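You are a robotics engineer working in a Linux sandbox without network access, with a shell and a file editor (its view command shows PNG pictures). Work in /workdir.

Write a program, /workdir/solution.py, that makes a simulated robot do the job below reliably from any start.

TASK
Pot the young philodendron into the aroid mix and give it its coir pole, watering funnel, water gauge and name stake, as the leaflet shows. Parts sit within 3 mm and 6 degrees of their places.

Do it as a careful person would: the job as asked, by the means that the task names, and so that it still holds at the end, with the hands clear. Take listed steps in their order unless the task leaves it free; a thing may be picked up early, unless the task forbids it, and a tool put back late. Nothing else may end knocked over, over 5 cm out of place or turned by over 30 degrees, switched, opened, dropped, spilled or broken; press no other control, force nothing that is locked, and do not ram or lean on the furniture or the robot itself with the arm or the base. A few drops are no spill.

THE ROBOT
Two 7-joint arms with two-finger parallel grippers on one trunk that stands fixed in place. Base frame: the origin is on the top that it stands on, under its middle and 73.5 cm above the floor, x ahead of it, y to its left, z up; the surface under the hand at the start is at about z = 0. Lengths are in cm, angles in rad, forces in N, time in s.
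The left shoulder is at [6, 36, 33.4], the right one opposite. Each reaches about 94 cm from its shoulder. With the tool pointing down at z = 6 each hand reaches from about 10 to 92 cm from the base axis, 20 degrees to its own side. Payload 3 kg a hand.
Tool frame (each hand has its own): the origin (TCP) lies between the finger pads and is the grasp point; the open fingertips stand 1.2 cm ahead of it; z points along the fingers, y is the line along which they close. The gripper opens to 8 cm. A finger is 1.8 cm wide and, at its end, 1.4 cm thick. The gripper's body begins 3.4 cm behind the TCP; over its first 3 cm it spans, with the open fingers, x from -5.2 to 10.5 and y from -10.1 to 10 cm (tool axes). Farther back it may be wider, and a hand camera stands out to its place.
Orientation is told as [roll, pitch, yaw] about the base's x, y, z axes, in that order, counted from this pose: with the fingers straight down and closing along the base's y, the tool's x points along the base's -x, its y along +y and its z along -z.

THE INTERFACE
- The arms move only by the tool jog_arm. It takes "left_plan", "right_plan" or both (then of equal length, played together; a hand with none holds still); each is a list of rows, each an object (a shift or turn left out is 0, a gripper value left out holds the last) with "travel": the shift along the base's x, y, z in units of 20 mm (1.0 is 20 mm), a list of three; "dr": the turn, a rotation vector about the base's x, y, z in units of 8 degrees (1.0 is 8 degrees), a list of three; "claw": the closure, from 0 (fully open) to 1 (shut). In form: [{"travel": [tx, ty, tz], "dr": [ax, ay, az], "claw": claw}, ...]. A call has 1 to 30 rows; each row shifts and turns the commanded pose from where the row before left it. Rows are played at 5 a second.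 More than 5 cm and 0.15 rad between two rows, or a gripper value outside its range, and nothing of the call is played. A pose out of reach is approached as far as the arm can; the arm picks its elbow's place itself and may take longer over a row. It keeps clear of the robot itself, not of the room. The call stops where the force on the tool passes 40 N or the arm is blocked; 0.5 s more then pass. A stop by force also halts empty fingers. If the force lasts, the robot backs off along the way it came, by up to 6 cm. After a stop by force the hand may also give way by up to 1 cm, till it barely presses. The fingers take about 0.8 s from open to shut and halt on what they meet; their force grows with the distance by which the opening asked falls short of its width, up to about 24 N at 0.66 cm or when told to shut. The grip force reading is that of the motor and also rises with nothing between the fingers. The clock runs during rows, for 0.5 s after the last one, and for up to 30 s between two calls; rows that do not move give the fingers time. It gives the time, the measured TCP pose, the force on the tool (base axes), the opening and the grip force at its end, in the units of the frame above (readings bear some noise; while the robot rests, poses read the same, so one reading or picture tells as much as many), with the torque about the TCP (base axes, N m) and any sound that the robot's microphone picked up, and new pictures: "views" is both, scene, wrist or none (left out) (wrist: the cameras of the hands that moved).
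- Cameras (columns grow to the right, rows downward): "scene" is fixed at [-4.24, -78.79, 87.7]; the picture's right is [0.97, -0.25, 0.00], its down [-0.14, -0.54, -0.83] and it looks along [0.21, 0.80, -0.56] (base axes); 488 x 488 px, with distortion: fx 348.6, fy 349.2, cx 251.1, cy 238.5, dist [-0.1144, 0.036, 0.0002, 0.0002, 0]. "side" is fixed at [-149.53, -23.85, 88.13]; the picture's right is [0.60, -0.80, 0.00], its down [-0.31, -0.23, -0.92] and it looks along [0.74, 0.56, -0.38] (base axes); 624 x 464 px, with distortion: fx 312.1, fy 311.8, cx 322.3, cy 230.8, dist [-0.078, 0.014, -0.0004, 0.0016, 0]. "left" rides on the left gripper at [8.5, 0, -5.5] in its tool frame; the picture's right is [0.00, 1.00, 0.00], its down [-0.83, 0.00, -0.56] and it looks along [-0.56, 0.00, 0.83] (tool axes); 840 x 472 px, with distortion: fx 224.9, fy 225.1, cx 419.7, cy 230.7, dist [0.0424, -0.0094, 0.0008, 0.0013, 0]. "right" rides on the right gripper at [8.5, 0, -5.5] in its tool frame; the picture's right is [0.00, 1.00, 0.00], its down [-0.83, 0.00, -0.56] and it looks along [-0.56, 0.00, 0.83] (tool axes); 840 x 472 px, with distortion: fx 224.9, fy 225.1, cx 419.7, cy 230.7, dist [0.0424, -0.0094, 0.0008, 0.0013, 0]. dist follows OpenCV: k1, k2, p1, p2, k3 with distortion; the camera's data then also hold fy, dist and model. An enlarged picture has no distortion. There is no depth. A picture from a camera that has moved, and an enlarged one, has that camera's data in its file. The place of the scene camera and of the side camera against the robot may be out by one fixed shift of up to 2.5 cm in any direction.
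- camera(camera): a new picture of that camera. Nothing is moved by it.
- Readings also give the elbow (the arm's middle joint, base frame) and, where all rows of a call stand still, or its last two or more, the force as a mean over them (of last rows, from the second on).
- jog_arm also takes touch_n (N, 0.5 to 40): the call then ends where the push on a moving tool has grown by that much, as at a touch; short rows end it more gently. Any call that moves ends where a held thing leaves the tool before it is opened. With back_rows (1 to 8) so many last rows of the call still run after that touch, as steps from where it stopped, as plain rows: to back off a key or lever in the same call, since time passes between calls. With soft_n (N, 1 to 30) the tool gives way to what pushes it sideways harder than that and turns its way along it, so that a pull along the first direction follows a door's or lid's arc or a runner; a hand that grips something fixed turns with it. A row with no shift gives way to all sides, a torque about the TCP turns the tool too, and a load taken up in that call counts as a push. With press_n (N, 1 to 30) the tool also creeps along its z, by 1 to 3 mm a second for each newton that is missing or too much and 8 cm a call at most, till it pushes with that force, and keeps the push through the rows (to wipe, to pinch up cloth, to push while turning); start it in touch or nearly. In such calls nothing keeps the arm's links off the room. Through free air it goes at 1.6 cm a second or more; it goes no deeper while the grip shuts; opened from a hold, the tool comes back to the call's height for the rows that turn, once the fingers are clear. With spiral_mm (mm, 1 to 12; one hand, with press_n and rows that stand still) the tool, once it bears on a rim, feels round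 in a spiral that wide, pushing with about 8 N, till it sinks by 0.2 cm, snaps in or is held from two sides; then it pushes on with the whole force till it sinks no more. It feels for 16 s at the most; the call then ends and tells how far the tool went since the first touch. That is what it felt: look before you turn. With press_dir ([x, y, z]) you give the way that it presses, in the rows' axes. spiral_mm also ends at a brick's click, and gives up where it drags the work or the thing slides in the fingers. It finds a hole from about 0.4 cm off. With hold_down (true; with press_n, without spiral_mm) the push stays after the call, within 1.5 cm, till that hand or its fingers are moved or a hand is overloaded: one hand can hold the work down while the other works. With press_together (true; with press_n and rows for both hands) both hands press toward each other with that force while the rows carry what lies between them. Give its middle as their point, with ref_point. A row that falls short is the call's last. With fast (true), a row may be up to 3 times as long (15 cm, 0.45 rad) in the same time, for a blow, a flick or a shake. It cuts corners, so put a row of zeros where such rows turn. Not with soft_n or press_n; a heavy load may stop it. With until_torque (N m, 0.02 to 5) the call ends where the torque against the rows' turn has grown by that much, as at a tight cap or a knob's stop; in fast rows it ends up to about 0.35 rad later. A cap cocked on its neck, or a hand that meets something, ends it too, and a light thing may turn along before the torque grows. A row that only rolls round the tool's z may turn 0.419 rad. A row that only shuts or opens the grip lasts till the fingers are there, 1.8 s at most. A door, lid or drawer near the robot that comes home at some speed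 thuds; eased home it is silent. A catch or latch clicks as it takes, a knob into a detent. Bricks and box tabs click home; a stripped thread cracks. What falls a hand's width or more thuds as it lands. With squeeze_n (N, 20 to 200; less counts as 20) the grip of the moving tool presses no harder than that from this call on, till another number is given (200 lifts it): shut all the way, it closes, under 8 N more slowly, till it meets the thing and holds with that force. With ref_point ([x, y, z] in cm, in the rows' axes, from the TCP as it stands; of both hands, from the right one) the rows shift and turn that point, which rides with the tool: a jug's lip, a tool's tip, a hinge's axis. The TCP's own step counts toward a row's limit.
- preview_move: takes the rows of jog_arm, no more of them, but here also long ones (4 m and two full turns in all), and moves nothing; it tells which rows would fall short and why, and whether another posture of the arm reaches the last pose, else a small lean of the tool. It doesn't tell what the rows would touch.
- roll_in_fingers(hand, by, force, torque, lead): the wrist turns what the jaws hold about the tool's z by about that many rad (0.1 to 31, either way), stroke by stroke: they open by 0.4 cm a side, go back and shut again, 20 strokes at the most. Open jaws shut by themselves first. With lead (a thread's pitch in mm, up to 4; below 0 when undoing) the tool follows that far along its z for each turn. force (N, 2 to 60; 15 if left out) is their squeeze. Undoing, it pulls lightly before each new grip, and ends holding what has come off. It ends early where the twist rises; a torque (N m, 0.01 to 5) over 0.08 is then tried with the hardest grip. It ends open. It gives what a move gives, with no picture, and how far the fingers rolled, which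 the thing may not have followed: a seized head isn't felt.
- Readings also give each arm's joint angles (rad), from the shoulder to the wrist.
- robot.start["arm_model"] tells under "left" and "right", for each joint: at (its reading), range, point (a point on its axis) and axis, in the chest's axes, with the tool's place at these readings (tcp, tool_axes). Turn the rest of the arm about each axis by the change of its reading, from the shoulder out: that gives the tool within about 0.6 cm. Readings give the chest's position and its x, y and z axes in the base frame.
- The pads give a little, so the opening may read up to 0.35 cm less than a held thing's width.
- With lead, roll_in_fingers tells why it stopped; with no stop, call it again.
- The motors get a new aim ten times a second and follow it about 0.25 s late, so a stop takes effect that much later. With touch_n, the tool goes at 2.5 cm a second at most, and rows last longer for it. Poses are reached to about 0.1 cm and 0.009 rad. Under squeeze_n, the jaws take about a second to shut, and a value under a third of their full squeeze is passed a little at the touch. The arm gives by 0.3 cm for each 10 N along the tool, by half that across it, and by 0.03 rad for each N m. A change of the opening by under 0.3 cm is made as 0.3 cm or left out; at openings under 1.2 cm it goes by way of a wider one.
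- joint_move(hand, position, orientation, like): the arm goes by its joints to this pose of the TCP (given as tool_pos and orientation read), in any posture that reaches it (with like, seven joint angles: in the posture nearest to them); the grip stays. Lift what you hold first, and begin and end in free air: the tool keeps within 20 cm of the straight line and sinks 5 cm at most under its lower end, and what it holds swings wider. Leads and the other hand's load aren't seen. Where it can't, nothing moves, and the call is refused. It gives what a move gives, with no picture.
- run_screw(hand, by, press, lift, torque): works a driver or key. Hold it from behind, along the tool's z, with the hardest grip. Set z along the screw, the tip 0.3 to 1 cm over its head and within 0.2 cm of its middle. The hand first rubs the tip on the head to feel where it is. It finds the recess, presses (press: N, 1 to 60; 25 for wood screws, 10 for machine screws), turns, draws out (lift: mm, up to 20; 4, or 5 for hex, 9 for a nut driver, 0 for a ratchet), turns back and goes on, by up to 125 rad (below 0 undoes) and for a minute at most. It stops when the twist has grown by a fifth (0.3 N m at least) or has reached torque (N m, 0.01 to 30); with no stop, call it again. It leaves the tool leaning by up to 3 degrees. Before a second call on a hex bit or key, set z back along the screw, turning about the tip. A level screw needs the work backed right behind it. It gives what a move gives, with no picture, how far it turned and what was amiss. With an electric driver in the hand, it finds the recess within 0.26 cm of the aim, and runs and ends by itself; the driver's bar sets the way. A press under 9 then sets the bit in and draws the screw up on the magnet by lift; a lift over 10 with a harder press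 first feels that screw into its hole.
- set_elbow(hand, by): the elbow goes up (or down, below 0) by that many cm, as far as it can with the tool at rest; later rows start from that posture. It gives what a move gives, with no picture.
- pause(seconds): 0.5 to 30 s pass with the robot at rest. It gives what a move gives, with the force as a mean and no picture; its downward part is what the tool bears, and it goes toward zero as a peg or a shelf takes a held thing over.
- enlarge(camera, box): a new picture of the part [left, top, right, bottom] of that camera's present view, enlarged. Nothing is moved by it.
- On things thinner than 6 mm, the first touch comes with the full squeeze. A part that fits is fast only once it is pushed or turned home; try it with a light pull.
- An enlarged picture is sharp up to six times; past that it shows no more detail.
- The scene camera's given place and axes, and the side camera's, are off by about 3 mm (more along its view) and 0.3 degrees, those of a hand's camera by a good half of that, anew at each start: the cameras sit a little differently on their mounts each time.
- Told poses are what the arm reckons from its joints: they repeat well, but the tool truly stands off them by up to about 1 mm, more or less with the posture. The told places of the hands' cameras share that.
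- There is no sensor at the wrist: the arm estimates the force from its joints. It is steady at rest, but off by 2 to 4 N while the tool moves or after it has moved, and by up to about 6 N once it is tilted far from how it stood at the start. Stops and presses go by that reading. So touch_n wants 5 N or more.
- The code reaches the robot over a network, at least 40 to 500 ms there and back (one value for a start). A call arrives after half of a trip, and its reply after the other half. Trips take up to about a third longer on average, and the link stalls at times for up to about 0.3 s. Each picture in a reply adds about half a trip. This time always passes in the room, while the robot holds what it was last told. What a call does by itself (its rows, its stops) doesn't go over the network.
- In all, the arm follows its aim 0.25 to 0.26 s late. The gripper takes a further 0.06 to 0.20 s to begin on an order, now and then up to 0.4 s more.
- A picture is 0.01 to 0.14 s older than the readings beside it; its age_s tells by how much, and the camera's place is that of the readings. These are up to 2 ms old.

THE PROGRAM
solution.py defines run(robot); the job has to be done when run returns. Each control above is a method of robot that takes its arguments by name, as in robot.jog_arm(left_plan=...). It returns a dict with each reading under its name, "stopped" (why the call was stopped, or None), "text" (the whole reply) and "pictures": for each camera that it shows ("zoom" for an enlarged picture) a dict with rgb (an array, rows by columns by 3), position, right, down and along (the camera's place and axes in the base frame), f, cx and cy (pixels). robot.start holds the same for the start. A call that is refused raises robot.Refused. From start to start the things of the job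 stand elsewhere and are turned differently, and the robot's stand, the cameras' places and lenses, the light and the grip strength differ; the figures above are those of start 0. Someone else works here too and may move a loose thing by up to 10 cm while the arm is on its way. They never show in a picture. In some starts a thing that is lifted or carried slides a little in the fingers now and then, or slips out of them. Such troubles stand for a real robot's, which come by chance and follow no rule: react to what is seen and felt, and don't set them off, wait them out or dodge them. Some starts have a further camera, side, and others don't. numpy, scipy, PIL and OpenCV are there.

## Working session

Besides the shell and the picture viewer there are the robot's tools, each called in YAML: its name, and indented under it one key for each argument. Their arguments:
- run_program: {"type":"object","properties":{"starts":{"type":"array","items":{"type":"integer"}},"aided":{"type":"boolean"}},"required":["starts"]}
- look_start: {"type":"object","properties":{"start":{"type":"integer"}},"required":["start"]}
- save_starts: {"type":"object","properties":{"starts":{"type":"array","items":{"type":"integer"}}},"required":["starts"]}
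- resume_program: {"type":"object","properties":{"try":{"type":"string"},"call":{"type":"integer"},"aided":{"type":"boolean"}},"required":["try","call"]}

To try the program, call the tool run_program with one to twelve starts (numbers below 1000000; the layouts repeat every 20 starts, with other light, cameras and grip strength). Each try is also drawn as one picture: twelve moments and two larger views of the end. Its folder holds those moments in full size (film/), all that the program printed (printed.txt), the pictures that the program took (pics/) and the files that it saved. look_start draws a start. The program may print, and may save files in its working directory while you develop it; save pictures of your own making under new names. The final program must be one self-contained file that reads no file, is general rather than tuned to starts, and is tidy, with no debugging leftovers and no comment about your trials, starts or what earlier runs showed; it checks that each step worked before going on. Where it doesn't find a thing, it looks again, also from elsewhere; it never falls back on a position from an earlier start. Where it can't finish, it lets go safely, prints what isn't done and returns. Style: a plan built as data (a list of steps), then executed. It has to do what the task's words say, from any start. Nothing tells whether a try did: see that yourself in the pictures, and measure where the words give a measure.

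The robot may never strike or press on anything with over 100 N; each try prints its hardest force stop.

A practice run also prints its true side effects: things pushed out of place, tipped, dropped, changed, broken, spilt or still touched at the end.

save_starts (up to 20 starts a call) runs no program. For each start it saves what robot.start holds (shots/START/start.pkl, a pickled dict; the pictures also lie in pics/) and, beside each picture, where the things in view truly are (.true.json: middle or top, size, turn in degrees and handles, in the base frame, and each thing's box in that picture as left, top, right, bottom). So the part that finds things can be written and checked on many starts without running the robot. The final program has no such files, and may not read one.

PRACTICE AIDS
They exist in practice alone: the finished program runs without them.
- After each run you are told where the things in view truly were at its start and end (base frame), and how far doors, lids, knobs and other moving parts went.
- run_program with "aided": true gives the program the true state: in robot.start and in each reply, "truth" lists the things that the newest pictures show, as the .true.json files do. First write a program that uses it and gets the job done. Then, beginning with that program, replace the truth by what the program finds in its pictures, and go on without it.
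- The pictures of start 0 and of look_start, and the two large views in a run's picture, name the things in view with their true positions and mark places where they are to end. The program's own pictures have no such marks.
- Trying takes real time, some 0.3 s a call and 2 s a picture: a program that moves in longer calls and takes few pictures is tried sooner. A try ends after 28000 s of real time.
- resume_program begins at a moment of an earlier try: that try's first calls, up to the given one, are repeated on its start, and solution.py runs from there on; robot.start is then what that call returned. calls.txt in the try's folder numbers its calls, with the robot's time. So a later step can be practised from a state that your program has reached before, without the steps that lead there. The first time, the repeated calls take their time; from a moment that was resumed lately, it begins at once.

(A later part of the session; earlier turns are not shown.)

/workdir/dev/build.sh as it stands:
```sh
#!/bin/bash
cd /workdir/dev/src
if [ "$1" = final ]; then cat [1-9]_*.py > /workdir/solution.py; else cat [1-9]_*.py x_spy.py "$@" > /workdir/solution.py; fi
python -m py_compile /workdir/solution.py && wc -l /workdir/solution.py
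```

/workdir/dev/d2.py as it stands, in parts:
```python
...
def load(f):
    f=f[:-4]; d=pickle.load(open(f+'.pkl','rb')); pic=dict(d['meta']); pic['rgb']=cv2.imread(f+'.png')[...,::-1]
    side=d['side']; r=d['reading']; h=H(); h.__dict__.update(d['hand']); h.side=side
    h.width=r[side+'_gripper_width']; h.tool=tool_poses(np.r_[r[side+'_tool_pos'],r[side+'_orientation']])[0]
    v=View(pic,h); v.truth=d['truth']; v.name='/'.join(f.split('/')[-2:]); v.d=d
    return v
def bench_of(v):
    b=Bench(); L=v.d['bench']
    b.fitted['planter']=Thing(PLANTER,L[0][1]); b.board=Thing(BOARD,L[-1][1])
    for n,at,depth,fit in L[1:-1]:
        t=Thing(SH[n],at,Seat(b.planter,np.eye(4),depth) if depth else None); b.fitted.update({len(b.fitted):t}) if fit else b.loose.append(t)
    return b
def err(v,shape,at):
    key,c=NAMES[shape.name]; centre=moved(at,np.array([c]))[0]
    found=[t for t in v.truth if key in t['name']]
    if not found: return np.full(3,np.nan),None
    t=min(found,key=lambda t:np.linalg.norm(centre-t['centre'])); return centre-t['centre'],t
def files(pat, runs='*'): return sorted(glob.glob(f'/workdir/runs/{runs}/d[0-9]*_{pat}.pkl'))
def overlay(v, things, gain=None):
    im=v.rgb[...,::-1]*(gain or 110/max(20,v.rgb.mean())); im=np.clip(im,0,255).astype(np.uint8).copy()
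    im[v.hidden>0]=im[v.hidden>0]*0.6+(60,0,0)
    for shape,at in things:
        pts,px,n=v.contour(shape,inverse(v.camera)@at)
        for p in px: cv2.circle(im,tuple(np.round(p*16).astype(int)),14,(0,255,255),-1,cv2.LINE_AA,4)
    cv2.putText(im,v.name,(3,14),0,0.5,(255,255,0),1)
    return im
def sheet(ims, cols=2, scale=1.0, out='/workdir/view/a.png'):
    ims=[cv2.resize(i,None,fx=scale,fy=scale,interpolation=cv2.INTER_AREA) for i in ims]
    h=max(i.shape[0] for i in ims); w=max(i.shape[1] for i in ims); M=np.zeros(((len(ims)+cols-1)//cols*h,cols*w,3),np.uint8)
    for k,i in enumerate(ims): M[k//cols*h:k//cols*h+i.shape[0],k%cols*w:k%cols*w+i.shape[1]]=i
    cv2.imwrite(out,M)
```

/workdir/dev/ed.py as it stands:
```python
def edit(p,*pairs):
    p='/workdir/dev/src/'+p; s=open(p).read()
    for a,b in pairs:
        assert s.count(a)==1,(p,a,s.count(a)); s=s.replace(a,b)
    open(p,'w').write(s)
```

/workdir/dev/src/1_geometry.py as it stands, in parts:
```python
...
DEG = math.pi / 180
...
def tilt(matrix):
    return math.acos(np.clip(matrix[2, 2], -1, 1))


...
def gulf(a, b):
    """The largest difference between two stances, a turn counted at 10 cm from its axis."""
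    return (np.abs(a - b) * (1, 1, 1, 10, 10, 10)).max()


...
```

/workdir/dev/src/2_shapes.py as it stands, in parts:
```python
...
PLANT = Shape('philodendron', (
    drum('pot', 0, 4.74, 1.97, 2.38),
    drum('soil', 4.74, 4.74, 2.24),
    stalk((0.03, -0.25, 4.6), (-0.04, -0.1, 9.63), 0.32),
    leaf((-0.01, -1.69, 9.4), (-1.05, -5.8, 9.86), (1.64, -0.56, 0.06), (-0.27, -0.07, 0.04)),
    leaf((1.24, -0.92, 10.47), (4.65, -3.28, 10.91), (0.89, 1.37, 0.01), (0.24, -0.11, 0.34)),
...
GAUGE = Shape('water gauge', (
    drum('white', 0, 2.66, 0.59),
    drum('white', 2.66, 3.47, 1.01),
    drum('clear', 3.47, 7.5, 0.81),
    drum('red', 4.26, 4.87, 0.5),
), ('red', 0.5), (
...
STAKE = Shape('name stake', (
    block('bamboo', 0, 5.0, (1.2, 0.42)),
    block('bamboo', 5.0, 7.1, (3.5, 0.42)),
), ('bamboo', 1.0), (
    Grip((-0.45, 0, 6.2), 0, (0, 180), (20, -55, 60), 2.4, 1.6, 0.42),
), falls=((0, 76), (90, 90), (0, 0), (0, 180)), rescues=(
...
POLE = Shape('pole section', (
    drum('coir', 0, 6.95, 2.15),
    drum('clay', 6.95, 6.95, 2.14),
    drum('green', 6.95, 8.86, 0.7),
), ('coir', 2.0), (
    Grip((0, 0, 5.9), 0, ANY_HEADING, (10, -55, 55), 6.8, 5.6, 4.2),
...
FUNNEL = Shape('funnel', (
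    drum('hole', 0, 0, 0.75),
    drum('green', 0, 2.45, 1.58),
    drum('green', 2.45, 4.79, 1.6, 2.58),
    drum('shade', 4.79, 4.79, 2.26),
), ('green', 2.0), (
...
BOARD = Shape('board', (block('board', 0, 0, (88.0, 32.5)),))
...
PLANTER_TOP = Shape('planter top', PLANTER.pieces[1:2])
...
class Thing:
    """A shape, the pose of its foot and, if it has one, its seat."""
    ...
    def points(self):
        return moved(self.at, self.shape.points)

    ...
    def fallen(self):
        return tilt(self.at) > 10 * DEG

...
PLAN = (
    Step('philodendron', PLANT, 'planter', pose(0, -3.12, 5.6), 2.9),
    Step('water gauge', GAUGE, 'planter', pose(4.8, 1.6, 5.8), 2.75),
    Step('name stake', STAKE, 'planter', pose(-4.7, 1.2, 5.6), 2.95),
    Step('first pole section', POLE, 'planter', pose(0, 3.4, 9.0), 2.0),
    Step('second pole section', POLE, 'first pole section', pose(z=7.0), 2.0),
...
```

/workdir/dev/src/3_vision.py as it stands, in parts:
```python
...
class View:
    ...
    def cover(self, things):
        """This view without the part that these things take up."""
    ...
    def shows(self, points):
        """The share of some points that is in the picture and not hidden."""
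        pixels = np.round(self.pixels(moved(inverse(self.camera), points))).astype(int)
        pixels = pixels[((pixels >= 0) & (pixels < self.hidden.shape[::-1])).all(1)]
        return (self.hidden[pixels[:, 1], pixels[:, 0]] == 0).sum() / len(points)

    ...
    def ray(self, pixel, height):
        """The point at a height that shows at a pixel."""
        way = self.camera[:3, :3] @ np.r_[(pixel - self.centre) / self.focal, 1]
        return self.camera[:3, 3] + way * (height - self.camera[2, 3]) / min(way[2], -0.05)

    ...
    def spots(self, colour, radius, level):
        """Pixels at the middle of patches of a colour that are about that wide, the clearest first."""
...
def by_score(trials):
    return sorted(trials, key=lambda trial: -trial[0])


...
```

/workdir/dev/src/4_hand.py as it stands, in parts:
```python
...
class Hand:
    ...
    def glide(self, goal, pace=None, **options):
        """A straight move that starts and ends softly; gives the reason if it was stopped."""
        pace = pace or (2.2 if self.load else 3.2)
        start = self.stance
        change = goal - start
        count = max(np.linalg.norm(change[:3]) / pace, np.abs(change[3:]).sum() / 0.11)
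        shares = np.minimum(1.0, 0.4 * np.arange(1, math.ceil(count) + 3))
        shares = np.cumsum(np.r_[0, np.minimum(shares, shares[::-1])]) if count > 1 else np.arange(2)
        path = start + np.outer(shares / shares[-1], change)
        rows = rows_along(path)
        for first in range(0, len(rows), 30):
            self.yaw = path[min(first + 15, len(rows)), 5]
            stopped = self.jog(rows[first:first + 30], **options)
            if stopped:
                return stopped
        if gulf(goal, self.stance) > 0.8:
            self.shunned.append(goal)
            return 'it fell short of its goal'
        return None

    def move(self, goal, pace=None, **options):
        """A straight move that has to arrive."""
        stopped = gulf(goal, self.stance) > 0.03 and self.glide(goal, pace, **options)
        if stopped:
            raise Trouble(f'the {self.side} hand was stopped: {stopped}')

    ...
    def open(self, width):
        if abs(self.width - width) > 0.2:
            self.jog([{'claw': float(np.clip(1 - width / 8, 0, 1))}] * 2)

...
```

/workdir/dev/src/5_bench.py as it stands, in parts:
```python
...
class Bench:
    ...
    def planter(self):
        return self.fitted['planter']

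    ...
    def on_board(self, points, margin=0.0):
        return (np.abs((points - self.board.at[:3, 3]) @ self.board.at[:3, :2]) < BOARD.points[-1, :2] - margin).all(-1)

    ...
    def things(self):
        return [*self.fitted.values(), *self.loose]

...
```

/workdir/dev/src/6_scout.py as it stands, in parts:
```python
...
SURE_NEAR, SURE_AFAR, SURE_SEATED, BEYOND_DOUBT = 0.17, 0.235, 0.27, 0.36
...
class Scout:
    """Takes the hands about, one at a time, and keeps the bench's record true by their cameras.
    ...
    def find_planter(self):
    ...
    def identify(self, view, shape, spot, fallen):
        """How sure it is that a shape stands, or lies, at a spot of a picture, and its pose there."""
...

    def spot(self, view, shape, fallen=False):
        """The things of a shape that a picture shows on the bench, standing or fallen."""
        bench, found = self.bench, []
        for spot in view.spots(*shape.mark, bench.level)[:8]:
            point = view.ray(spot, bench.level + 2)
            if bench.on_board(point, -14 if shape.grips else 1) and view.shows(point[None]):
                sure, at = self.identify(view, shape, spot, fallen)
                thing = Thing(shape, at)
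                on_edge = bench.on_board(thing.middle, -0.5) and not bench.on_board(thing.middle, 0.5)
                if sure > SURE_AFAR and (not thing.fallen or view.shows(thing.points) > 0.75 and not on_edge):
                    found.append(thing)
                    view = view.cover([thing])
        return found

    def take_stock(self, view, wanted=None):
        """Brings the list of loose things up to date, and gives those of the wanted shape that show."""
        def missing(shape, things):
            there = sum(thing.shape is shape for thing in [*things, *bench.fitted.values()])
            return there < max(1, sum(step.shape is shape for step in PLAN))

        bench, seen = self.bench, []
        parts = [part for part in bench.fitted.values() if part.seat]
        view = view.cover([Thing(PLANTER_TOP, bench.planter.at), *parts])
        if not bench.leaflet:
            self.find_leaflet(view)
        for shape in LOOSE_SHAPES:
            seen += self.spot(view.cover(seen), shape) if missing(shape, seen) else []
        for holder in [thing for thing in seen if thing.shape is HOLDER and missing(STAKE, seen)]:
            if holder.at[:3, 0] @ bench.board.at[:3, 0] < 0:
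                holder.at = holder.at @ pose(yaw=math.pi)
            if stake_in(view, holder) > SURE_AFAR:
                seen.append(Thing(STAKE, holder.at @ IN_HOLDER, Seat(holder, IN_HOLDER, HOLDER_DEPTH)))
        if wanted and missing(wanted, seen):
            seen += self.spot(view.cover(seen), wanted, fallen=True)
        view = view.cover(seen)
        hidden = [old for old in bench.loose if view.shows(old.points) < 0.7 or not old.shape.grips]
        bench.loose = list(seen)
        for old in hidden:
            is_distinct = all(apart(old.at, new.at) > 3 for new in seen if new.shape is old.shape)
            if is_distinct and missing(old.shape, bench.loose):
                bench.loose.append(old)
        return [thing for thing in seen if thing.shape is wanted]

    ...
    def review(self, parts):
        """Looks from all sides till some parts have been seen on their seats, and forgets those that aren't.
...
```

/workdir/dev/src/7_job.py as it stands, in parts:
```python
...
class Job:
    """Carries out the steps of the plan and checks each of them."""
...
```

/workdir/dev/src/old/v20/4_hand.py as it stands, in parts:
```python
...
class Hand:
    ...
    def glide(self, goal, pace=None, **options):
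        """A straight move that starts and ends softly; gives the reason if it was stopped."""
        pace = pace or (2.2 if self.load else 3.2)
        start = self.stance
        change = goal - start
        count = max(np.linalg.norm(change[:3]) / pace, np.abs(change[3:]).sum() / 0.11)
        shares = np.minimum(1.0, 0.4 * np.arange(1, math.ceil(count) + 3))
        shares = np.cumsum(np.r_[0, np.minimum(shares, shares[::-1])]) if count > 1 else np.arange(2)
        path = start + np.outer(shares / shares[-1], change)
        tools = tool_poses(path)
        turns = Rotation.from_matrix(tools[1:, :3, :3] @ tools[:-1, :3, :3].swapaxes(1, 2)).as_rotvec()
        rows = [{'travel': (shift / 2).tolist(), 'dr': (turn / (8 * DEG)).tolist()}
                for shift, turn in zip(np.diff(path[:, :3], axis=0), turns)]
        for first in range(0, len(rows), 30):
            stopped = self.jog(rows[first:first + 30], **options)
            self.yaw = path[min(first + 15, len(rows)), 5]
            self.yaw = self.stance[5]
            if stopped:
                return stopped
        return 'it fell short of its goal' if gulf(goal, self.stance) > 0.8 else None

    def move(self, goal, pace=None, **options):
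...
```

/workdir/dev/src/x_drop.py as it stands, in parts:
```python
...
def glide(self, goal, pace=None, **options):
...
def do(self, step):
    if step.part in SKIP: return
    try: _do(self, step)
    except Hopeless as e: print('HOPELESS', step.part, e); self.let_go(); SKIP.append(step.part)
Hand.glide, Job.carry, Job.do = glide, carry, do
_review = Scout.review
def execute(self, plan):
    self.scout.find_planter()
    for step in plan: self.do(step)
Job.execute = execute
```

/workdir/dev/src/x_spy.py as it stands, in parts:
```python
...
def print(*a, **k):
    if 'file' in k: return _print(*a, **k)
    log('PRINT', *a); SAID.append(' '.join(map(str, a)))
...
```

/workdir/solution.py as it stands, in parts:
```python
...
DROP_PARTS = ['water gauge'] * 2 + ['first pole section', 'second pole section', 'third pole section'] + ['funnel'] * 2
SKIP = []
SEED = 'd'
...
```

```bash
cd /workdir && cat > dev/t_phantom.py <<'E'
import os
os.environ['OMP_NUM_THREADS']=os.environ['OPENBLAS_NUM_THREADS']='1'
exec(open('/workdir/dev/d2.py').read())
cv2.setNumThreads(1)
sc=Scout.__new__(Scout); import random
fs=files('survey_*','03[269]_*')+files('survey_*','040_*'); random.Random(1).shuffle(fs); t0=time.time(); n=0
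for f in fs[int(sys.argv[1])::2]:
    if time.time()-t0>500: break
    try: v=load(f); b=sc.bench=bench_of(v)
    except Exception as e: continue
    if len(b.things())<6 or not v.truth: continue
    n+=1
    for shape in (STAKE,POLE,GAUGE):
        w=v.cover([Thing(PLANTER_TOP,b.planter.at),*list(b.fitted.values())[1:],*[t for t in b.loose if not t.fallen]])
        for spot in w.spots(*shape.mark,b.level)[:8]:
            p=w.ray(spot,b.level+2)
            if b.on_board(p,-14) and w.shows(p[None]):
                s,at=sc.identify(w,shape,spot,True); t=Thing(shape,at)
                if s>0.2 and w.shows(t.points)>.75:
                    d=(BOARD.points[-1,:2]-np.abs((t.middle-b.board.at[:3,3])@b.board.at[:3,:2])).min()
                    print(shape.name[:4],'%.2f'%s,'edge %.1f'%d,'tilt %.0f'%(tilt(at)/DEG),'TRUE' if np.linalg.norm(err(v,shape,at)[0][:2])<3.5 else 'false',v.name,flush=True)
print('pictures',n)
E
python dev/t_phantom.py 0 > /tmp/ph0.txt 2>&1 & python dev/t_phantom.py 1 > /tmp/ph1.txt 2>&1; wait; grep -h pictures /tmp/ph?.txt; echo true: $(grep -h TRUE /tmp/ph?.txt | sort | cut -d' ' -f1,2 | tr '\n' ' '); grep -h false /tmp/ph?.txt | wc -l; grep -h false /tmp/ph?.txt | sort -k2 -r | head -24
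```

```text
pictures 220
pictures 217
true: name 0.24 name 0.29 name 0.30 name 0.30 name 0.30 name 0.30 name 0.31 name 0.51 name 0.51 name 0.65 name 0.65 name 0.65 name 0.66 name 0.66 name 0.66 name 0.66 name 0.66 name 0.67 name 0.69 name 0.69 name 0.69 name 0.70 name 0.70 name 0.70 pole 0.20 pole 0.25 pole 0.25 pole 0.27 pole 0.30 pole 0.30 pole 0.38 pole 0.43 pole 0.43 pole 0.43 pole 0.45 pole 0.46 pole 0.48 pole 0.48 pole 0.50 pole 0.51 pole 0.53 pole 0.54 pole 0.55 wate 0.20 wate 0.22 wate 0.27 wate 0.27 wate 0.30 wate 0.30 wate 0.30 wate 0.30 wate 0.32 wate 0.32 wate 0.32 wate 0.34 wate 0.34 wate 0.34 wate 0.35 wate 0.35 wate 0.35 wate 0.35 wate 0.36 wate 0.36 wate 0.37 wate 0.37 wate 0.37 wate 0.37 wate 0.37 wate 0.38 wate 0.38 wate 0.38 wate 0.38 wate 0.38 wate 0.39 wate 0.39 wate 0.39 wate 0.39 wate 0.39 wate 0.40 wate 0.40 wate 0.40 wate 0.40 wate 0.40 wate 0.40 wate 0.40 wate 0.40 wate 0.40 wate 0.40 wate 0.40 wate 0.40 wate 0.40 wate 0.40 wate 0.40 wate 0.41 wate 0.41 wate 0.41 wate 0.41 wate 0.41 wate 0.41 wate 0.41 wate 0.41 wate 0.41 wate 0.42 wate 0.42 wate 0.42 wate 0.42 wate 0.42 wate 0.43 wate 0.43 wate 0.43 wate 0.43 wate 0.43 wate 0.44 wate 0.44 wate 0.44 wate 0.44 wate 0.45 wate 0.45 wate 0.45 wate 0.45 wate 0.45 wate 0.46 wate 0.46 wate 0.46 wate 0.46 wate 0.46 wate 0.46 wate 0.46 wate 0.46 wate 0.47 wate 0.47 wate 0.47 wate 0.50
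1240
name 0.66 edge 0.0 tilt 86 false 039_start19/d099_survey_left
name 0.65 edge 0.3 tilt 72 false 039_start19/d099_survey_left
name 0.65 edge 0.3 tilt 72 false 039_start19/d099_survey_left
name 0.65 edge 0.3 tilt 72 false 039_start19/d099_survey_left
name 0.65 edge 0.2 tilt 74 false 039_start19/d099_survey_left
name 0.64 edge 0.3 tilt 77 false 039_start19/d058_survey_left
name 0.63 edge 0.3 tilt 77 false 039_start19/d099_survey_left
name 0.63 edge 0.3 tilt 74 false 039_start19/d058_survey_left
name 0.63 edge 0.1 tilt 86 false 039_start19/d140_survey_left
name 0.63 edge 0.0 tilt 86 false 039_start19/d082_survey_left
name 0.62 edge 0.3 tilt 74 false 039_start19/d058_survey_left
name 0.62 edge 0.1 tilt 88 false 039_start19/d140_survey_left
name 0.62 edge 0.1 tilt 77 false 039_start19/d082_survey_left
name 0.61 edge 0.3 tilt 77 false 039_start19/d099_survey_left
name 0.61 edge 0.3 tilt 77 false 039_start19/d058_survey_left
name 0.61 edge 0.1 tilt 86 false 039_start19/d099_survey_left
name 0.60 edge 0.1 tilt 88 false 039_start19/d111_survey_left
name 0.60 edge 0.1 tilt 77 false 039_start19/d082_survey_left
name 0.60 edge 0.1 tilt 77 false 039_start19/d082_survey_left
name 0.60 edge 0.0 tilt 74 false 039_start19/d082_survey_left
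name 0.59 edge 0.3 tilt 79 false 039_start19/d058_survey_left
name 0.59 edge 0.3 tilt 72 false 039_start19/d058_survey_left
name 0.59 edge 0.1 tilt 88 false 039_start19/d111_survey_left
name 0.59 edge 0.1 tilt 77 false 039_start19/d082_survey_left
```

```bash
cd /workdir; cat > /tmp/s.py <<'E'
import numpy as np
R=[l.split() for f in('/tmp/ph0.txt','/tmp/ph1.txt') for l in open(f) if ' false ' in l]
for k in('name','pole','wate'):
    r=[(float(x[1]),float(x[3]),int(x[5]),x[7]) for x in R if x[0]==k]
    print(k,len(r))
    for lo,hi in((-20,-3),(-3,-1.5),(-1.5,-.55),(-.55,.55),(.55,1.05),(1.05,1.55),(1.55,3),(3,20)):
        q=[x for x in r if lo<=x[1]<hi and x[0]>.235]
        if q: print('  edge',lo,hi,'n',len(q),'max %.2f'%max(q)[0],'tilts',np.percentile([x[2] for x in q],(0,50,100)),max(q)[3])
E
python /tmp/s.py
```

```text
name 1238
  edge -20 -3 n 4 max 0.37 tilts [  0.   0. 180.] 040_start9/d035_survey_left
  edge -3 -1.5 n 5 max 0.29 tilts [ 0. 76. 76.] 032_start23/d026_survey_left
  edge -1.5 -0.55 n 9 max 0.31 tilts [17. 76. 76.] 032_start20/d028_survey_right
  edge -0.55 0.55 n 624 max 0.66 tilts [  0.   77.5 180. ] 039_start19/d099_survey_left
  edge 0.55 1.05 n 147 max 0.53 tilts [ 64.  81. 165.] 036_start108/d060_survey_right
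  edge 1.05 1.55 n 6 max 0.47 tilts [150.  161.5 164. ] 036_start108/d060_survey_right
pole 2
wate 0
```

```bash
cd /workdir && python - <<'E'
s=open('dev/src/6_scout.py').read()
a=s.index("    def spot(self, view, shape, fallen=False):"); b=s.index("    def take_stock(self")
s=s[:a]+'''    def spot(self, view, shape, most, fallen=False):
        """So many things of a shape as a picture shows best on the bench, standing or fallen.

        What has nearly the table's colour can be told only well within the board.
        """
        bench, found = self.bench, []
        margin = 1.8 if shape.mark[0] in ('wood', 'bamboo') else -14
        for spot in view.spots(*shape.mark, bench.level)[:8] if most else []:
            point = view.ray(spot, bench.level + 2)
            if bench.on_board(point, margin) and view.shows(point[None]):
                sure, at = self.identify(view, shape, spot, fallen)
                thing = Thing(shape, at)
                is_plain = bench.on_board(thing.middle, margin) and view.shows(thing.points) >= 0.75 * thing.fallen
                if sure > SURE_AFAR and is_plain:
                    found.append((sure, thing))
                    view = view.cover([thing])
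        return [thing for _, thing in by_score(found)[:most]]

'''+s[b:]
open('dev/src/6_scout.py','w').write(s)
exec(open('dev/ed.py').read())
edit('6_scout.py',
("            return there < max(1, sum(step.shape is shape for step in PLAN))",
 "            return max(0, max(1, sum(step.shape is shape for step in PLAN)) - there)"),
("self.spot(view.cover(seen), shape) if missing(shape, seen) else []","self.spot(view.cover(seen), shape, missing(shape, seen))"),
("""        if wanted and missing(wanted, seen):
            seen += self.spot(view.cover(seen), wanted, fallen=True)""","""        if wanted:
            seen += self.spot(view.cover(seen), wanted, missing(wanted, seen), fallen=True)"""))
s=open('dev/t_phantom.py').read()
a=s.index("    for shape in (STAKE"); b=s.index("print('pictures'")
s=s[:a]+'''    for shape in (STAKE,FUNNEL,POLE,PLANT):
        w=v.cover([Thing(PLANTER_TOP,b.planter.at),*list(b.fitted.values())[1:],*[t for t in b.loose if not t.fallen]])
        for t in sc.spot(w,shape,3,True):
            d=(BOARD.points[-1,:2]-np.abs((t.middle-b.board.at[:3,3])@b.board.at[:3,:2])).min()
            print(shape.name[:4],'edge %.1f'%d,'tilt %.0f'%(tilt(t.at)/DEG),'TRUE' if np.linalg.norm(err(v,shape,t.at)[0][:2])<3.5 else 'false',v.name,flush=True)
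'''+s[b:]
open('dev/t_phantom.py','w').write(s.replace('>500','>400'))
E
awk 'length>120' dev/src/[1-7]_*.py; grep -n "spot" dev/src/x_spy.py
python dev/t_phantom.py 0 > /tmp/ph0.txt 2>&1 & python dev/t_phantom.py 1 > /tmp/ph1.txt 2>&1; wait; grep -h "pictures\|Error" /tmp/ph?.txt; grep -h TRUE /tmp/ph?.txt | cut -d' ' -f1 | sort | uniq -c; grep -h false /tmp/ph?.txt | wc -l; grep -h false /tmp/ph?.txt | head -12
```

```text
pictures 269
pictures 265
      3 funn
     16 name
      2 phil
     18 pole
0
```

```bash
cd /workdir && mkdir -p dev/src/old/v41 && cp dev/src/[1-7]_*.py dev/src/old/v41/ && cat > dev/src/x_cfg.py <<'E'

DROP_PARTS = ['water gauge', 'name stake', 'name stake', 'first pole section']
SKIP = ['second pole section', 'third pole section', 'funnel']
SEED = 'e'
LIFT_SHARE = 0.3
E
dev/build.sh x_cfg.py x_drop.py
```

```text
1916 /workdir/solution.py
```

run_program:
  starts: [17,9,12,18,10,3,6,1]
  aided: true

```text
start 17: the program ran to its end; ended at 786 s after 501 calls; force stops 0; side effects: none; picture: runs/041_start17/film.png
truly, at the start (base frame, cm): young philodendron middle [34.7, 17.8, 8.5], turned 15.0 degrees; coir pole section middle [45.7, -15.4, 5.4], turned -42.0 degrees; coir pole section middle [32.7, -29.6, 5.4], turned 159.0 degrees; coir pole section middle [45.2, 13.2, 5.4], turned -97.0 degrees; watering funnel middle [47.3, -28.2, 3.3], turned 142.0 degrees; water gauge middle [34.9, 28.4, 4.8], turned 116.0 degrees; bamboo name stake middle [43.1, 28.5, 4.9], turned -90.0 degrees; leaflet middle [65.0, -1.7, 13.3], turned -91.0 degrees
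truly, at the end (base frame, cm): young philodendron middle [30.1, -1.3, 14.1], turned -89.0 degrees; coir pole section middle [38.4, -1.5, 14.4], turned -28.0 degrees; coir pole section middle [32.7, -29.6, 5.4], turned 159.0 degrees; coir pole section middle [43.4, 9.2, 5.4], turned -98.0 degrees; watering funnel middle [47.3, -28.2, 3.3], turned 142.0 degrees; water gauge middle [36.5, -6.3, 10.6], turned 100.0 degrees; bamboo name stake middle [36.1, 3.2, 10.1], turned -90.0 degrees
11 troubles; Not fitted: second pole section, third pole section, funnel. calls 501 t 785.5 cpu 49

start 9: the program ran to its end; ended at 1436 s after 542 calls; force stops 0; side effects: none; picture: runs/041_start9/film.png
truly, at the start (base frame, cm): young philodendron middle [37.1, 20.0, 8.5], turned 17.0 degrees; coir pole section middle [41.0, -13.0, 5.4], turned -29.0 degrees; coir pole section middle [42.6, -21.8, 5.4], turned 113.0 degrees; coir pole section middle [31.3, -11.6, 5.4], turned 88.0 degrees; watering funnel middle [35.5, -29.8, 3.3], turned -153.0 degrees; water gauge middle [34.2, 31.9, 4.8], turned -112.0 degrees; bamboo name stake middle [38.1, 33.5, 4.9], turned -90.0 degrees; leaflet middle [60.8, 5.6, 13.3], turned -89.0 degrees; glazed planter middle [30.0, 3.5, 6.4], turned -90.0 degrees; work board middle [31.2, 3.5, 1.8], turned -90.0 degrees
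truly, at the end (base frame, cm): young philodendron middle [25.0, 3.8, 14.1], turned -91.0 degrees; coir pole section middle [33.4, 3.5, 14.4], turned 180.0 degrees; coir pole section middle [42.6, -21.8, 5.4], turned 113.0 degrees; coir pole section middle [31.7, -8.3, 5.4], turned 89.0 degrees; watering funnel middle [35.5, -29.8, 3.3], turned -153.0 degrees; water gauge middle [31.1, 26.4, 1.9], turned -147.0 degrees; bamboo name stake middle [31.2, 8.2, 10.1], turned -90.0 degrees
24 troubles; Not fitted: water gauge, second pole section, third pole section, funnel. calls 542 t 1435.5 cpu 1051

start 12: the program ran to its end; ended at 859 s after 579 calls; force stops 0; side effects: none; picture: runs/041_start12/film.png
truly, at the start (base frame, cm): young philodendron middle [26.1, 20.7, 8.5], turned 109.0 degrees; coir pole section middle [44.9, -10.6, 5.4], turned -158.0 degrees; coir pole section middle [23.4, -20.6, 5.4], turned -179.0 degrees; coir pole section middle [25.6, -10.4, 5.4], turned 54.0 degrees; watering funnel middle [41.1, -27.9, 3.3], turned -16.0 degrees; water gauge middle [43.4, 41.0, 4.8], turned 4.0 degrees; bamboo name stake middle [38.1, 33.5, 4.9], turned -90.0 degrees; leaflet middle [60.7, 3.8, 13.3], turned -91.0 degrees; glazed planter middle [30.0, 3.5, 6.4], turned -90.0 degrees
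truly, at the end (base frame, cm): young philodendron middle [25.0, 3.8, 14.1], turned -90.0 degrees; coir pole section middle [42.3, -7.4, 5.4], turned -158.0 degrees; coir pole section middle [23.4, -20.6, 5.4], turned -179.0 degrees; coir pole section middle [33.4, 3.5, 14.4], turned 70.0 degrees; watering funnel middle [41.1, -27.9, 3.3], turned -16.0 degrees; water gauge middle [31.5, -1.3, 10.6], turned -7.0 degrees; bamboo name stake middle [31.2, 8.2, 10.1], turned -91.0 degrees
9 troubles; Not fitted: second pole section, third pole section, funnel. calls 579 t 859.4 cpu 58

start 18: the program ran to its end; ended at 666 s after 432 calls; force stops 0; side effects: none; picture: runs/041_start18/film.png
truly, at the start (base frame, cm): young philodendron middle [24.8, 21.0, 8.5], turned -50.0 degrees; coir pole section middle [28.6, -10.1, 5.4], turned -101.0 degrees; coir pole section middle [36.7, -33.8, 5.4], turned -118.0 degrees; coir pole section middle [45.9, -9.8, 5.4], turned 100.0 degrees; watering funnel middle [34.2, -19.5, 3.3], turned 35.0 degrees; water gauge middle [38.2, 38.2, 4.8], turned -79.0 degrees; bamboo name stake middle [38.1, 33.5, 4.9], turned -90.0 degrees; leaflet middle [60.2, 0.4, 13.3], turned -88.0 degrees; glazed planter middle [30.0, 3.5, 6.4], turned -90.0 degrees
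truly, at the end (base frame, cm): young philodendron middle [25.0, 3.8, 14.1], turned -90.0 degrees; coir pole section middle [28.6, -10.1, 5.4], turned -101.0 degrees; coir pole section middle [36.7, -33.8, 5.4], turned -118.0 degrees; coir pole section middle [33.4, 3.5, 14.4], turned 99.0 degrees; watering funnel middle [34.2, -19.5, 3.3], turned 35.0 degrees; water gauge middle [31.5, -1.3, 10.6], turned -169.0 degrees; bamboo name stake middle [31.2, 8.2, 10.1], turned -90.0 degrees
8 troubles; Not fitted: second pole section, third pole section, funnel. calls 432 t 666.4 cpu 47

start 10: the program ran to its end; ended at 850 s after 559 calls; force stops 0; side effects: none; picture: runs/041_start10/film.png
truly, at the start (base frame, cm): young philodendron middle [28.3, 23.6, 8.5], turned -112.0 degrees; coir pole section middle [24.8, -10.2, 5.4], turned -109.0 degrees; coir pole section middle [43.6, -29.9, 5.4], turned -166.0 degrees; coir pole section middle [39.8, -11.7, 5.4], turned -18.0 degrees; watering funnel middle [34.9, -28.2, 3.3], turned -38.0 degrees; water gauge middle [42.6, 28.7, 4.8], turned 75.0 degrees; bamboo name stake middle [38.1, 33.5, 4.9], turned -90.0 degrees; leaflet middle [60.4, 1.8, 13.3], turned -89.0 degrees; glazed planter middle [30.0, 3.5, 6.4], turned -90.0 degrees; work board middle [31.2, 3.5, 1.8], turned -90.0 degrees
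truly, at the end (base frame, cm): young philodendron middle [24.9, 3.7, 14.1], turned -81.0 degrees; coir pole section middle [24.8, -10.2, 5.4], turned -109.0 degrees; coir pole section middle [43.6, -29.9, 5.4], turned -166.0 degrees; coir pole section middle [33.3, 3.5, 14.4], turned 13.0 degrees; watering funnel middle [34.9, -28.2, 3.3], turned -38.0 degrees; water gauge middle [31.5, -1.3, 10.6], turned 75.0 degrees; bamboo name stake middle [31.2, 8.2, 10.1], turned 90.0 degrees
8 troubles; Not fitted: second pole section, third pole section, funnel. calls 559 t 850.1 cpu 58

start 3: the program ran to its end; ended at 678 s after 395 calls; force stops 0; side effects: none; picture: runs/041_start3/film.png
truly, at the start (base frame, cm): young philodendron middle [35.5, 21.1, 8.5], turned -88.0 degrees; coir pole section middle [34.0, -11.8, 5.4], turned -117.0 degrees; coir pole section middle [25.3, -29.7, 5.4], turned -21.0 degrees; coir pole section middle [44.8, -15.1, 5.4], turned -92.0 degrees; watering funnel middle [41.1, -28.1, 3.3], turned -152.0 degrees; water gauge middle [46.7, 17.0, 4.8], turned -168.0 degrees; bamboo name stake middle [38.1, 33.5, 4.9], turned -90.0 degrees; leaflet middle [60.1, 13.0, 13.3], turned -89.0 degrees; glazed planter middle [30.0, 3.5, 6.4], turned -90.0 degrees
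truly, at the end (base frame, cm): young philodendron middle [25.0, 3.8, 14.1], turned -91.0 degrees; coir pole section middle [33.9, -7.9, 5.4], turned -116.0 degrees; coir pole section middle [25.3, -29.7, 5.4], turned -21.0 degrees; coir pole section middle [33.3, 3.5, 14.4], turned -137.0 degrees; watering funnel middle [41.1, -28.1, 3.3], turned -152.0 degrees; water gauge middle [31.5, -1.3, 10.6], turned -168.0 degrees; bamboo name stake middle [31.1, 8.2, 10.1], turned -91.0 degrees
8 troubles; Not fitted: second pole section, third pole section, funnel. calls 395 t 678.3 cpu 39

start 6: the program ran to its end; ended at 615 s after 451 calls; force stops 0; side effects: none; picture: runs/041_start6/film.png
truly, at the start (base frame, cm): young philodendron middle [31.6, 25.4, 8.5], turned -109.0 degrees; coir pole section middle [37.6, -15.0, 5.4], turned -110.0 degrees; coir pole section middle [31.7, -27.0, 5.4], turned -177.0 degrees; coir pole section middle [49.6, -15.5, 5.4], turned -43.0 degrees; watering funnel middle [42.7, -29.3, 3.3], turned -134.0 degrees; water gauge middle [36.8, 36.7, 4.8], turned 123.0 degrees; bamboo name stake middle [43.1, 33.5, 4.9], turned -90.0 degrees; leaflet middle [65.7, 3.4, 13.3], turned -93.0 degrees; glazed planter middle [35.0, 3.5, 6.4], turned -90.0 degrees; work board middle [36.2, 3.5, 1.8], turned -90.0 degrees
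truly, at the end (base frame, cm): young philodendron middle [30.1, 3.8, 14.1], turned -91.0 degrees; coir pole section middle [38.4, 3.5, 14.4], turned 175.0 degrees; coir pole section middle [31.7, -27.0, 5.4], turned -177.0 degrees; coir pole section middle [44.8, -7.2, 5.4], turned -41.0 degrees; watering funnel middle [42.7, -29.3, 3.3], turned -134.0 degrees; water gauge middle [36.6, -1.3, 10.6], turned 123.0 degrees; bamboo name stake middle [36.1, 8.2, 10.1], turned -90.0 degrees
8 troubles; Not fitted: second pole section, third pole section, funnel. calls 451 t 614.5 cpu 39

start 1: the program ran to its end; ended at 724 s after 508 calls; force stops 0; side effects: none; picture: runs/041_start1/film.png
truly, at the start (base frame, cm): young philodendron middle [31.9, 11.8, 8.5], turned 131.0 degrees; coir pole section middle [50.7, -14.9, 5.4], turned 141.0 degrees; coir pole section middle [48.8, -35.4, 5.4], turned 96.0 degrees; coir pole section middle [47.9, -27.5, 5.4], turned -80.0 degrees; watering funnel middle [29.8, -46.4, 3.3], turned -129.0 degrees; water gauge middle [42.0, 25.0, 4.8], turned -133.0 degrees; bamboo name stake middle [43.1, 18.5, 4.9], turned -90.0 degrees; leaflet middle [65.6, -12.7, 13.3], turned -88.0 degrees; glazed planter middle [35.0, -11.5, 6.4], turned -90.0 degrees; work board middle [36.2, -11.5, 1.8], turned -90.0 degrees
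truly, at the end (base frame, cm): young philodendron middle [30.0, -11.2, 14.1], turned -89.0 degrees; coir pole section middle [38.4, -11.5, 14.4], turned 141.0 degrees; coir pole section middle [42.0, -37.0, 3.0], turned 105.0 degrees; coir pole section middle [47.9, -27.5, 5.4], turned -80.0 degrees; watering funnel middle [29.8, -46.4, 3.3], turned -129.0 degrees; water gauge middle [36.6, -16.3, 10.6], turned 175.0 degrees; bamboo name stake middle [36.2, -6.7, 10.1], turned -90.0 degrees
10 troubles; Not fitted: second pole section, third pole section, funnel. calls 508 t 723.6 cpu 60
```

```bash
cd /workdir && echo ---9; grep "PRINT\|GRASP\|SHOVE\|limit at" runs/041_start9/log.txt | cut -c1-175 | sed -n 4,20p; echo ---10; grep "PRINT\|GRASP\|SHOVE\|limit at\|SIGHT phil" runs/041_start10/log.txt | cut -c1-165 | sed -n 5,26p
```

```text
---9
[88 p15] GRASP 1s left gauge tilt 0 at [34.3  31.82  4.64] grip 0 [34. 32.  7.] [-0. 20. 15.] -> planter0 [32. -1. 13.] [ 0. 20. -0.]
[111 p19] PRINT DEV dropped water gauge [32.86 15.89 22.  ]
[112 p19] PRINT water gauge: it is not in the fingers
[120 p20] GRASP 5s None
[120 p20] SHOVE 59s gauge [31.11 26.35  1.9 ] ('left', array([30.46, 32.17,  2.53]), array([ -0.,  30., -85.]), array([31.19, 24.4 ,  2.53]))
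[125 p20] PRINT water gauge: the left hand was stopped: stopped in row 6 (left hand): the force on the tool changed by as much as was asked; the commanded pose now lies on the
[133 p21] GRASP 6s None
[133 p21] SHOVE 63s gauge [30.99 26.38  1.9 ] ('left', array([30.34, 32.2 ,  2.53]), array([ -0.,  30., -85.]), array([31.07, 24.43,  2.53]))
[138 p21] PRINT water gauge: the left hand was stopped: stopped in row 6 (left hand): the force on the tool changed by as much as was asked; the commanded pose now lies on the
[146 p22] GRASP 6s None
[146 p22] SHOVE 66s gauge [31.03 26.39  1.9 ] ('left', array([30.38, 32.21,  2.53]), array([ -0.,  30., -85.]), array([31.11, 24.44,  2.53]))
[151 p22] PRINT water gauge: the left hand was stopped: stopped in row 6 (left hand): the force on the tool changed by as much as was asked; the commanded pose now lies on the
[158 p23] GRASP 7s None
[158 p23] SHOVE 67s gauge [31.01 26.32  1.9 ] ('left', array([30.37, 32.14,  2.53]), array([ -0.,  30., -85.]), array([31.09, 24.37,  2.53]))
[163 p23] PRINT water gauge: the left hand was stopped: stopped in row 7 (left hand): the force on the tool changed by as much as was asked; the commanded pose now lies on the
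[171 p24] GRASP 6s None
[171 p24] SHOVE 69s gauge [31.01 26.29  1.9 ] ('left', array([30.37, 32.11,  2.53]), array([ -0.,  30., -85.]), array([31.1 , 24.34,  2.53]))
---10
[67 p12] SIGHT philodendron True [26.9   3.46  6.55] err [0.04 0.06 0.04] tilt 0.2/0 yaw -89.0/-89.0 misfit 0.25
[77 p13] GRASP 1s left gauge tilt 0 at [42.48 28.7   4.64] grip 0 [42. 29.  7.] [ 0. 20.  0.] -> planter0 [32. -1. 13.] [-0. 20.  0.]
[100 p17] PRINT DEV dropped water gauge [39.11 19.3  22.12]
[101 p17] PRINT water gauge: it is not in the fingers
[109 p18] GRASP 1s left gauge tilt 0 at [41.4  25.87  4.64] grip 0 [41. 26.  7.] [-0. 20. -0.] -> planter0 [32. -1. 13.] [-0. 20.  0.]
[151 p26] GRASP 0s left stake tilt 0 at [37.86 33.51  4.84] grip 0 [38. 34.  7.] [ 0. 50. 88.] -> planter0 [31.  9. 13.] [ 0. 50. 90.]
[173 p30] PRINT DEV dropped name stake [37.92 33.81 18.88]
[174 p30] PRINT name stake: it is not in the fingers
[183 p31] GRASP 0s left stake tilt 0 at [37.78 33.46  4.84] grip 0 [38. 34.  7.] [ 0. 50. 90.] -> planter0 [31.  9. 13.] [ 0. 50. 90.]
[206 p35] PRINT DEV dropped name stake [31.54 10.34 20.37]
[207 p35] PRINT name stake: it is not in the fingers
[275 p43] GRASP 1s None
[275 p43] SHOVE 5s stake [35.49 13.64  1.1 ] ('left', array([40.64, 10.34,  2.65]), array([ 0., 45., 85.]), array([28.76, 18.8 ,  2.65]))
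[290 p44] GRASP 1s None
[290 p44] SHOVE 3s stake [35.07 14.03  1.1 ] ('left', array([38.36,  8.64,  2.65]), array([ 0., 45., 24.]), array([33.61, 19.45,  2.65]))
[305 p45] GRASP 1s right stake tilt 90 at [28.77 21.12  1.1 ] grip 2 [31. 20.  2.] [  0.  15. 146.] -> board90 [42. 19.  2.] [  0.  15. 191.]
[346 p50] GRASP 1s left stake tilt 90 at [38.94 18.74  1.1 ] grip 2 [41. 19.  2.] [ 0. 35. 11.] -> holder0 [39. 33.  7.] [   0.  -55. -180.]
[386 p56] GRASP 0s left stake tilt 0 at [37.8  33.49  4.84] grip 0 [38. 34.  7.] [-0. 50. 93.] -> planter0 [31.  9. 13.] [ 0. 50. 90.]
[432 p64] GRASP 3s right pole tilt 0 at [ 39.72 -11.62   5.32] grip 0 [ 40. -12.   7.] [  0.  20. -15.] -> planter0 [33.  3. 16.] [ 0. 20. 15.]
[455 p68] PRINT DEV dropped first pole section [35.84 -2.46 23.99]
[456 p68] PRINT first pole section: it is not in the fingers
[518 p75] GRASP 4s right pole tilt 0 at [38.08 -8.41  5.32] grip 0 [38. -8.  7.] [  0.  20. -15.] -> planter0 [33.  4. 16.] [ 0. 20. 15.]
```

```bash
cd /workdir && dev/L 041_start9 120 127 200; echo; grep -h "SIGHT phil\|REVIEW" runs/041_start10/log.txt | cut -c1-150 | tail -5; cat > /tmp/t.py <<'E'
exec(open('/workdir/dev/d2.py').read())
last=None
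for f in files('*','041_start10'):
    d=pickle.load(open(f,'rb'))
    for t in d['truth'] or []:
        if 'philo' in t['name']:
            k=round(t.get('turn',t.get('yaw',t.get('turned',0))))
            if k!=last: print(f.split('/')[-1],k,np.round(t['centre'],1)); last=k
print(t.keys())
v=load(files('survey*','041_start9')[5]); sheet([overlay(v,[])],cols=1); print(v.name)
E
python /tmp/t.py
```

```text
[120 p20] stock 2.1s 
[120 p20] GRASP 5s None
[120 p20] SHOVE 59s gauge [31.11 26.35  1.9 ] ('left', array([30.46, 32.17,  2.53]), array([ -0.,  30., -85.]), array([31.19, 24.4 ,  2.53]))
[121 p20] jog l 2 [51.98 15.46 38.02] [ 0.1 34.6  0.1] w 0.0 F [-2.9, 1.8, 0.3] 
[123 p20] jog l 17 [30.36 32.23 38.01] [  0.   29.8 -84.6] w 0.0 F [-3.1, 0.7, -1.4] 
[124 p20] jog l 12 [30.51 32.18  8.65] [  0.   29.9 -84.5] w 0.0 F [-2.8, 2.1, -0.1] 
[125 p20] jog l 9 [30.51 32.14  5.1 ] [  0.1  29.8 -84.5] w 0.0 F [-2.7, 1.3, -0.6] stopped in row 6 (left hand): the force on the tool changed by as much as w
[125 p20] PRINT water gauge: the left hand was stopped: stopped in row 6 (left hand): the force on the tool changed by as much as was asked; the commanded pose now lies on the row's line, as far along
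[126 p20] jog l 8 [30.68 29.27 10.32] [  0.   29.8 -84.5] w 0.0 F [-2.5, 1.2, -2.0] 

[43 p7] SIGHT philodendron True [29.8  22.64  0.92] err [-0.07  0.03  0.02] tilt 0.0/0 yaw -111.9/-112.0 
[46 p8] SIGHT philodendron True [29.82 22.64  0.9 ] err [-0.05  0.03  0.  ] tilt 0.0/0 yaw -111.9/-112.0 
[67 p12] SIGHT philodendron True [26.9   3.46  6.55] err [0.04 0.06 0.04] tilt 0.2/0 yaw -89.0/-89.0 misfit 0.25
[209 p35] REVIEW 1
[457 p68] REVIEW 1
d001_pads_left.pkl -112 [28.3 23.6  8.5]
d009_held_philodendron.pkl -115 [28.3 23.8 12.1]
d010_base_planter.pkl -89 [24.9  3.8 20.2]
d050_survey_left.pkl -81 [24.9  3.7 14.1]
dict_keys(['name', 'centre', 'size', 'yaw', 'tilt', 'foot_top_z'])
041_start9/d021_survey_left
```

```bash
cd /workdir && python - <<'E'
exec(open('dev/ed.py').read())
edit('4_hand.py',
('''        """A straight move that has to arrive."""
        stopped = gulf(goal, self.stance) > 0.03 and self.glide(goal, pace, **options)
        if stopped:
''','''        """A straight move that has to arrive; a goal that it is kept from is shunned for the rest of the step."""
        stopped = gulf(goal, self.stance) > 0.03 and self.glide(goal, pace, **options)
        if stopped:
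            self.shunned.append(goal)
'''),
('''        if gulf(goal, self.stance) > 0.8:
            self.shunned.append(goal)
            return 'it fell short of its goal'
        return None
''','''        return 'it fell short of its goal' if gulf(goal, self.stance) > 0.8 else None
'''))
s=open('dev/src/x_drop.py').read()
s=s[:s.index("_review = Scout.review")]+'''def execute(self, plan):
    self.scout.find_planter()
    for step in plan: self.do(step)
    self.scout.review([self.bench.fitted[step.part] for step in plan if step.part in self.bench.fitted])
    for step in plan: self.do(step)
Job.execute = execute
'''
open('dev/src/x_drop.py','w').write(s)
s=open('dev/src/x_cfg.py').read().replace("SKIP = ['second pole section', 'third pole section', 'funnel']","SKIP = []")
open('dev/src/x_cfg.py','w').write(s)
E
grep -n "\.glide(" dev/src/[4-7]_*.py; awk 'length>120' dev/src/[1-7]_*.py; dev/build.sh x_cfg.py x_drop.py
```

```text
dev/src/4_hand.py:158:        self.glide(raised(self.stance, 20))
dev/src/4_hand.py:191:        stopped = gulf(goal, self.stance) > 0.03 and self.glide(goal, pace, **options)
dev/src/7_job.py:62:                hand.glide(end, 1.0, touch_n=10)
dev/src/7_job.py:108:            if hand.glide(backed(pick, back), 1.0, touch_n=8) and gulf(pick, hand.stance) > 0.4:
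dev/src/7_job.py:156:        hand.glide(raised(hand.stance, -depth - 1.3), 0.18, touch_n=6)
dev/src/7_job.py:162:            hand.glide(raised(hand.stance, -gap - 0.6), 0.18, touch_n=6 if on_edge else 9)
dev/src/7_job.py:170:            hand.glide(near, 0.25, touch_n=6)
dev/src/7_job.py:176:                hand.glide(raised(hand.stance, -hand.stance[2]), 0.4, touch_n=6)
dev/src/7_job.py:188:                hand.glide(backed(hand.stance, HOVER), 1.0, touch_n=12)
1915 /workdir/solution.py
```

run_program:
  starts: [9,10]
  aided: true

```text
start 9: the program ran to its end; ended at 846 s after 519 calls; force stops 0; side effects: none; picture: runs/042_start9/film.png
truly, at the start (base frame, cm): young philodendron middle [37.1, 20.0, 8.5], turned 17.0 degrees; coir pole section middle [41.0, -13.0, 5.4], turned -29.0 degrees; coir pole section middle [42.6, -21.8, 5.4], turned 113.0 degrees; coir pole section middle [31.3, -11.6, 5.4], turned 88.0 degrees; watering funnel middle [35.5, -29.8, 3.3], turned -153.0 degrees; water gauge middle [34.2, 31.9, 4.8], turned -112.0 degrees; bamboo name stake middle [38.1, 33.5, 4.9], turned -90.0 degrees; leaflet middle [60.8, 5.6, 13.3], turned -89.0 degrees; glazed planter middle [30.0, 3.5, 6.4], turned -90.0 degrees; work board middle [31.2, 3.5, 1.8], turned -90.0 degrees
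truly, at the end (base frame, cm): young philodendron middle [25.0, 3.8, 14.1], turned -89.0 degrees; coir pole section middle [33.4, 3.5, 14.4], turned -120.0 degrees; coir pole section middle [33.4, 3.5, 21.4], turned 113.0 degrees; coir pole section middle [33.4, 3.5, 28.4], turned 89.0 degrees; watering funnel middle [33.4, 3.5, 33.3], turned -150.0 degrees; water gauge middle [31.5, -1.3, 10.6], turned -131.0 degrees; bamboo name stake middle [31.1, 8.2, 10.1], turned -90.0 degrees
8 troubles; All parts are in their places. calls 519 t 846.0 cpu 48

start 10: the program ran to its end; ended at 1107 s after 745 calls; force stops 0; side effects: none; picture: runs/042_start10/film.png
truly, at the start (base frame, cm): young philodendron middle [28.3, 23.6, 8.5], turned -112.0 degrees; coir pole section middle [24.8, -10.2, 5.4], turned -109.0 degrees; coir pole section middle [43.6, -29.9, 5.4], turned -166.0 degrees; coir pole section middle [39.8, -11.7, 5.4], turned -18.0 degrees; watering funnel middle [34.9, -28.2, 3.3], turned -38.0 degrees; water gauge middle [42.6, 28.7, 4.8], turned 75.0 degrees; bamboo name stake middle [38.1, 33.5, 4.9], turned -90.0 degrees; leaflet middle [60.4, 1.8, 13.3], turned -89.0 degrees; glazed planter middle [30.0, 3.5, 6.4], turned -90.0 degrees; work board middle [31.2, 3.5, 1.8], turned -90.0 degrees
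truly, at the end (base frame, cm): young philodendron middle [25.0, 3.7, 14.1], turned -89.0 degrees; coir pole section middle [33.3, 3.5, 21.4], turned -109.0 degrees; coir pole section middle [33.3, 3.5, 28.4], turned -166.0 degrees; coir pole section middle [33.4, 3.5, 14.4], turned 13.0 degrees; watering funnel middle [33.4, 3.5, 33.3], turned -38.0 degrees; water gauge middle [31.5, -1.3, 10.6], turned 76.0 degrees; bamboo name stake middle [31.2, 8.2, 10.1], turned -90.0 degrees
8 troubles; All parts are in their places. calls 745 t 1106.4 cpu 85
```

```bash
cd /workdir && mkdir -p dev/src/old/v43 && cp dev/src/[1-7]_*.py dev/src/old/v43/ && dev/build.sh final && cp solution.py dev/final_v43.py && awk 'length>120' solution.py; grep -n -i "truth\|open('\|pickle\|SPY\|DEV \|imwrite" solution.py; python -m pyflakes solution.py 2>&1 | head -5
```

```text
1771 /workdir/solution.py
python3.13: No module named pyflakes
```

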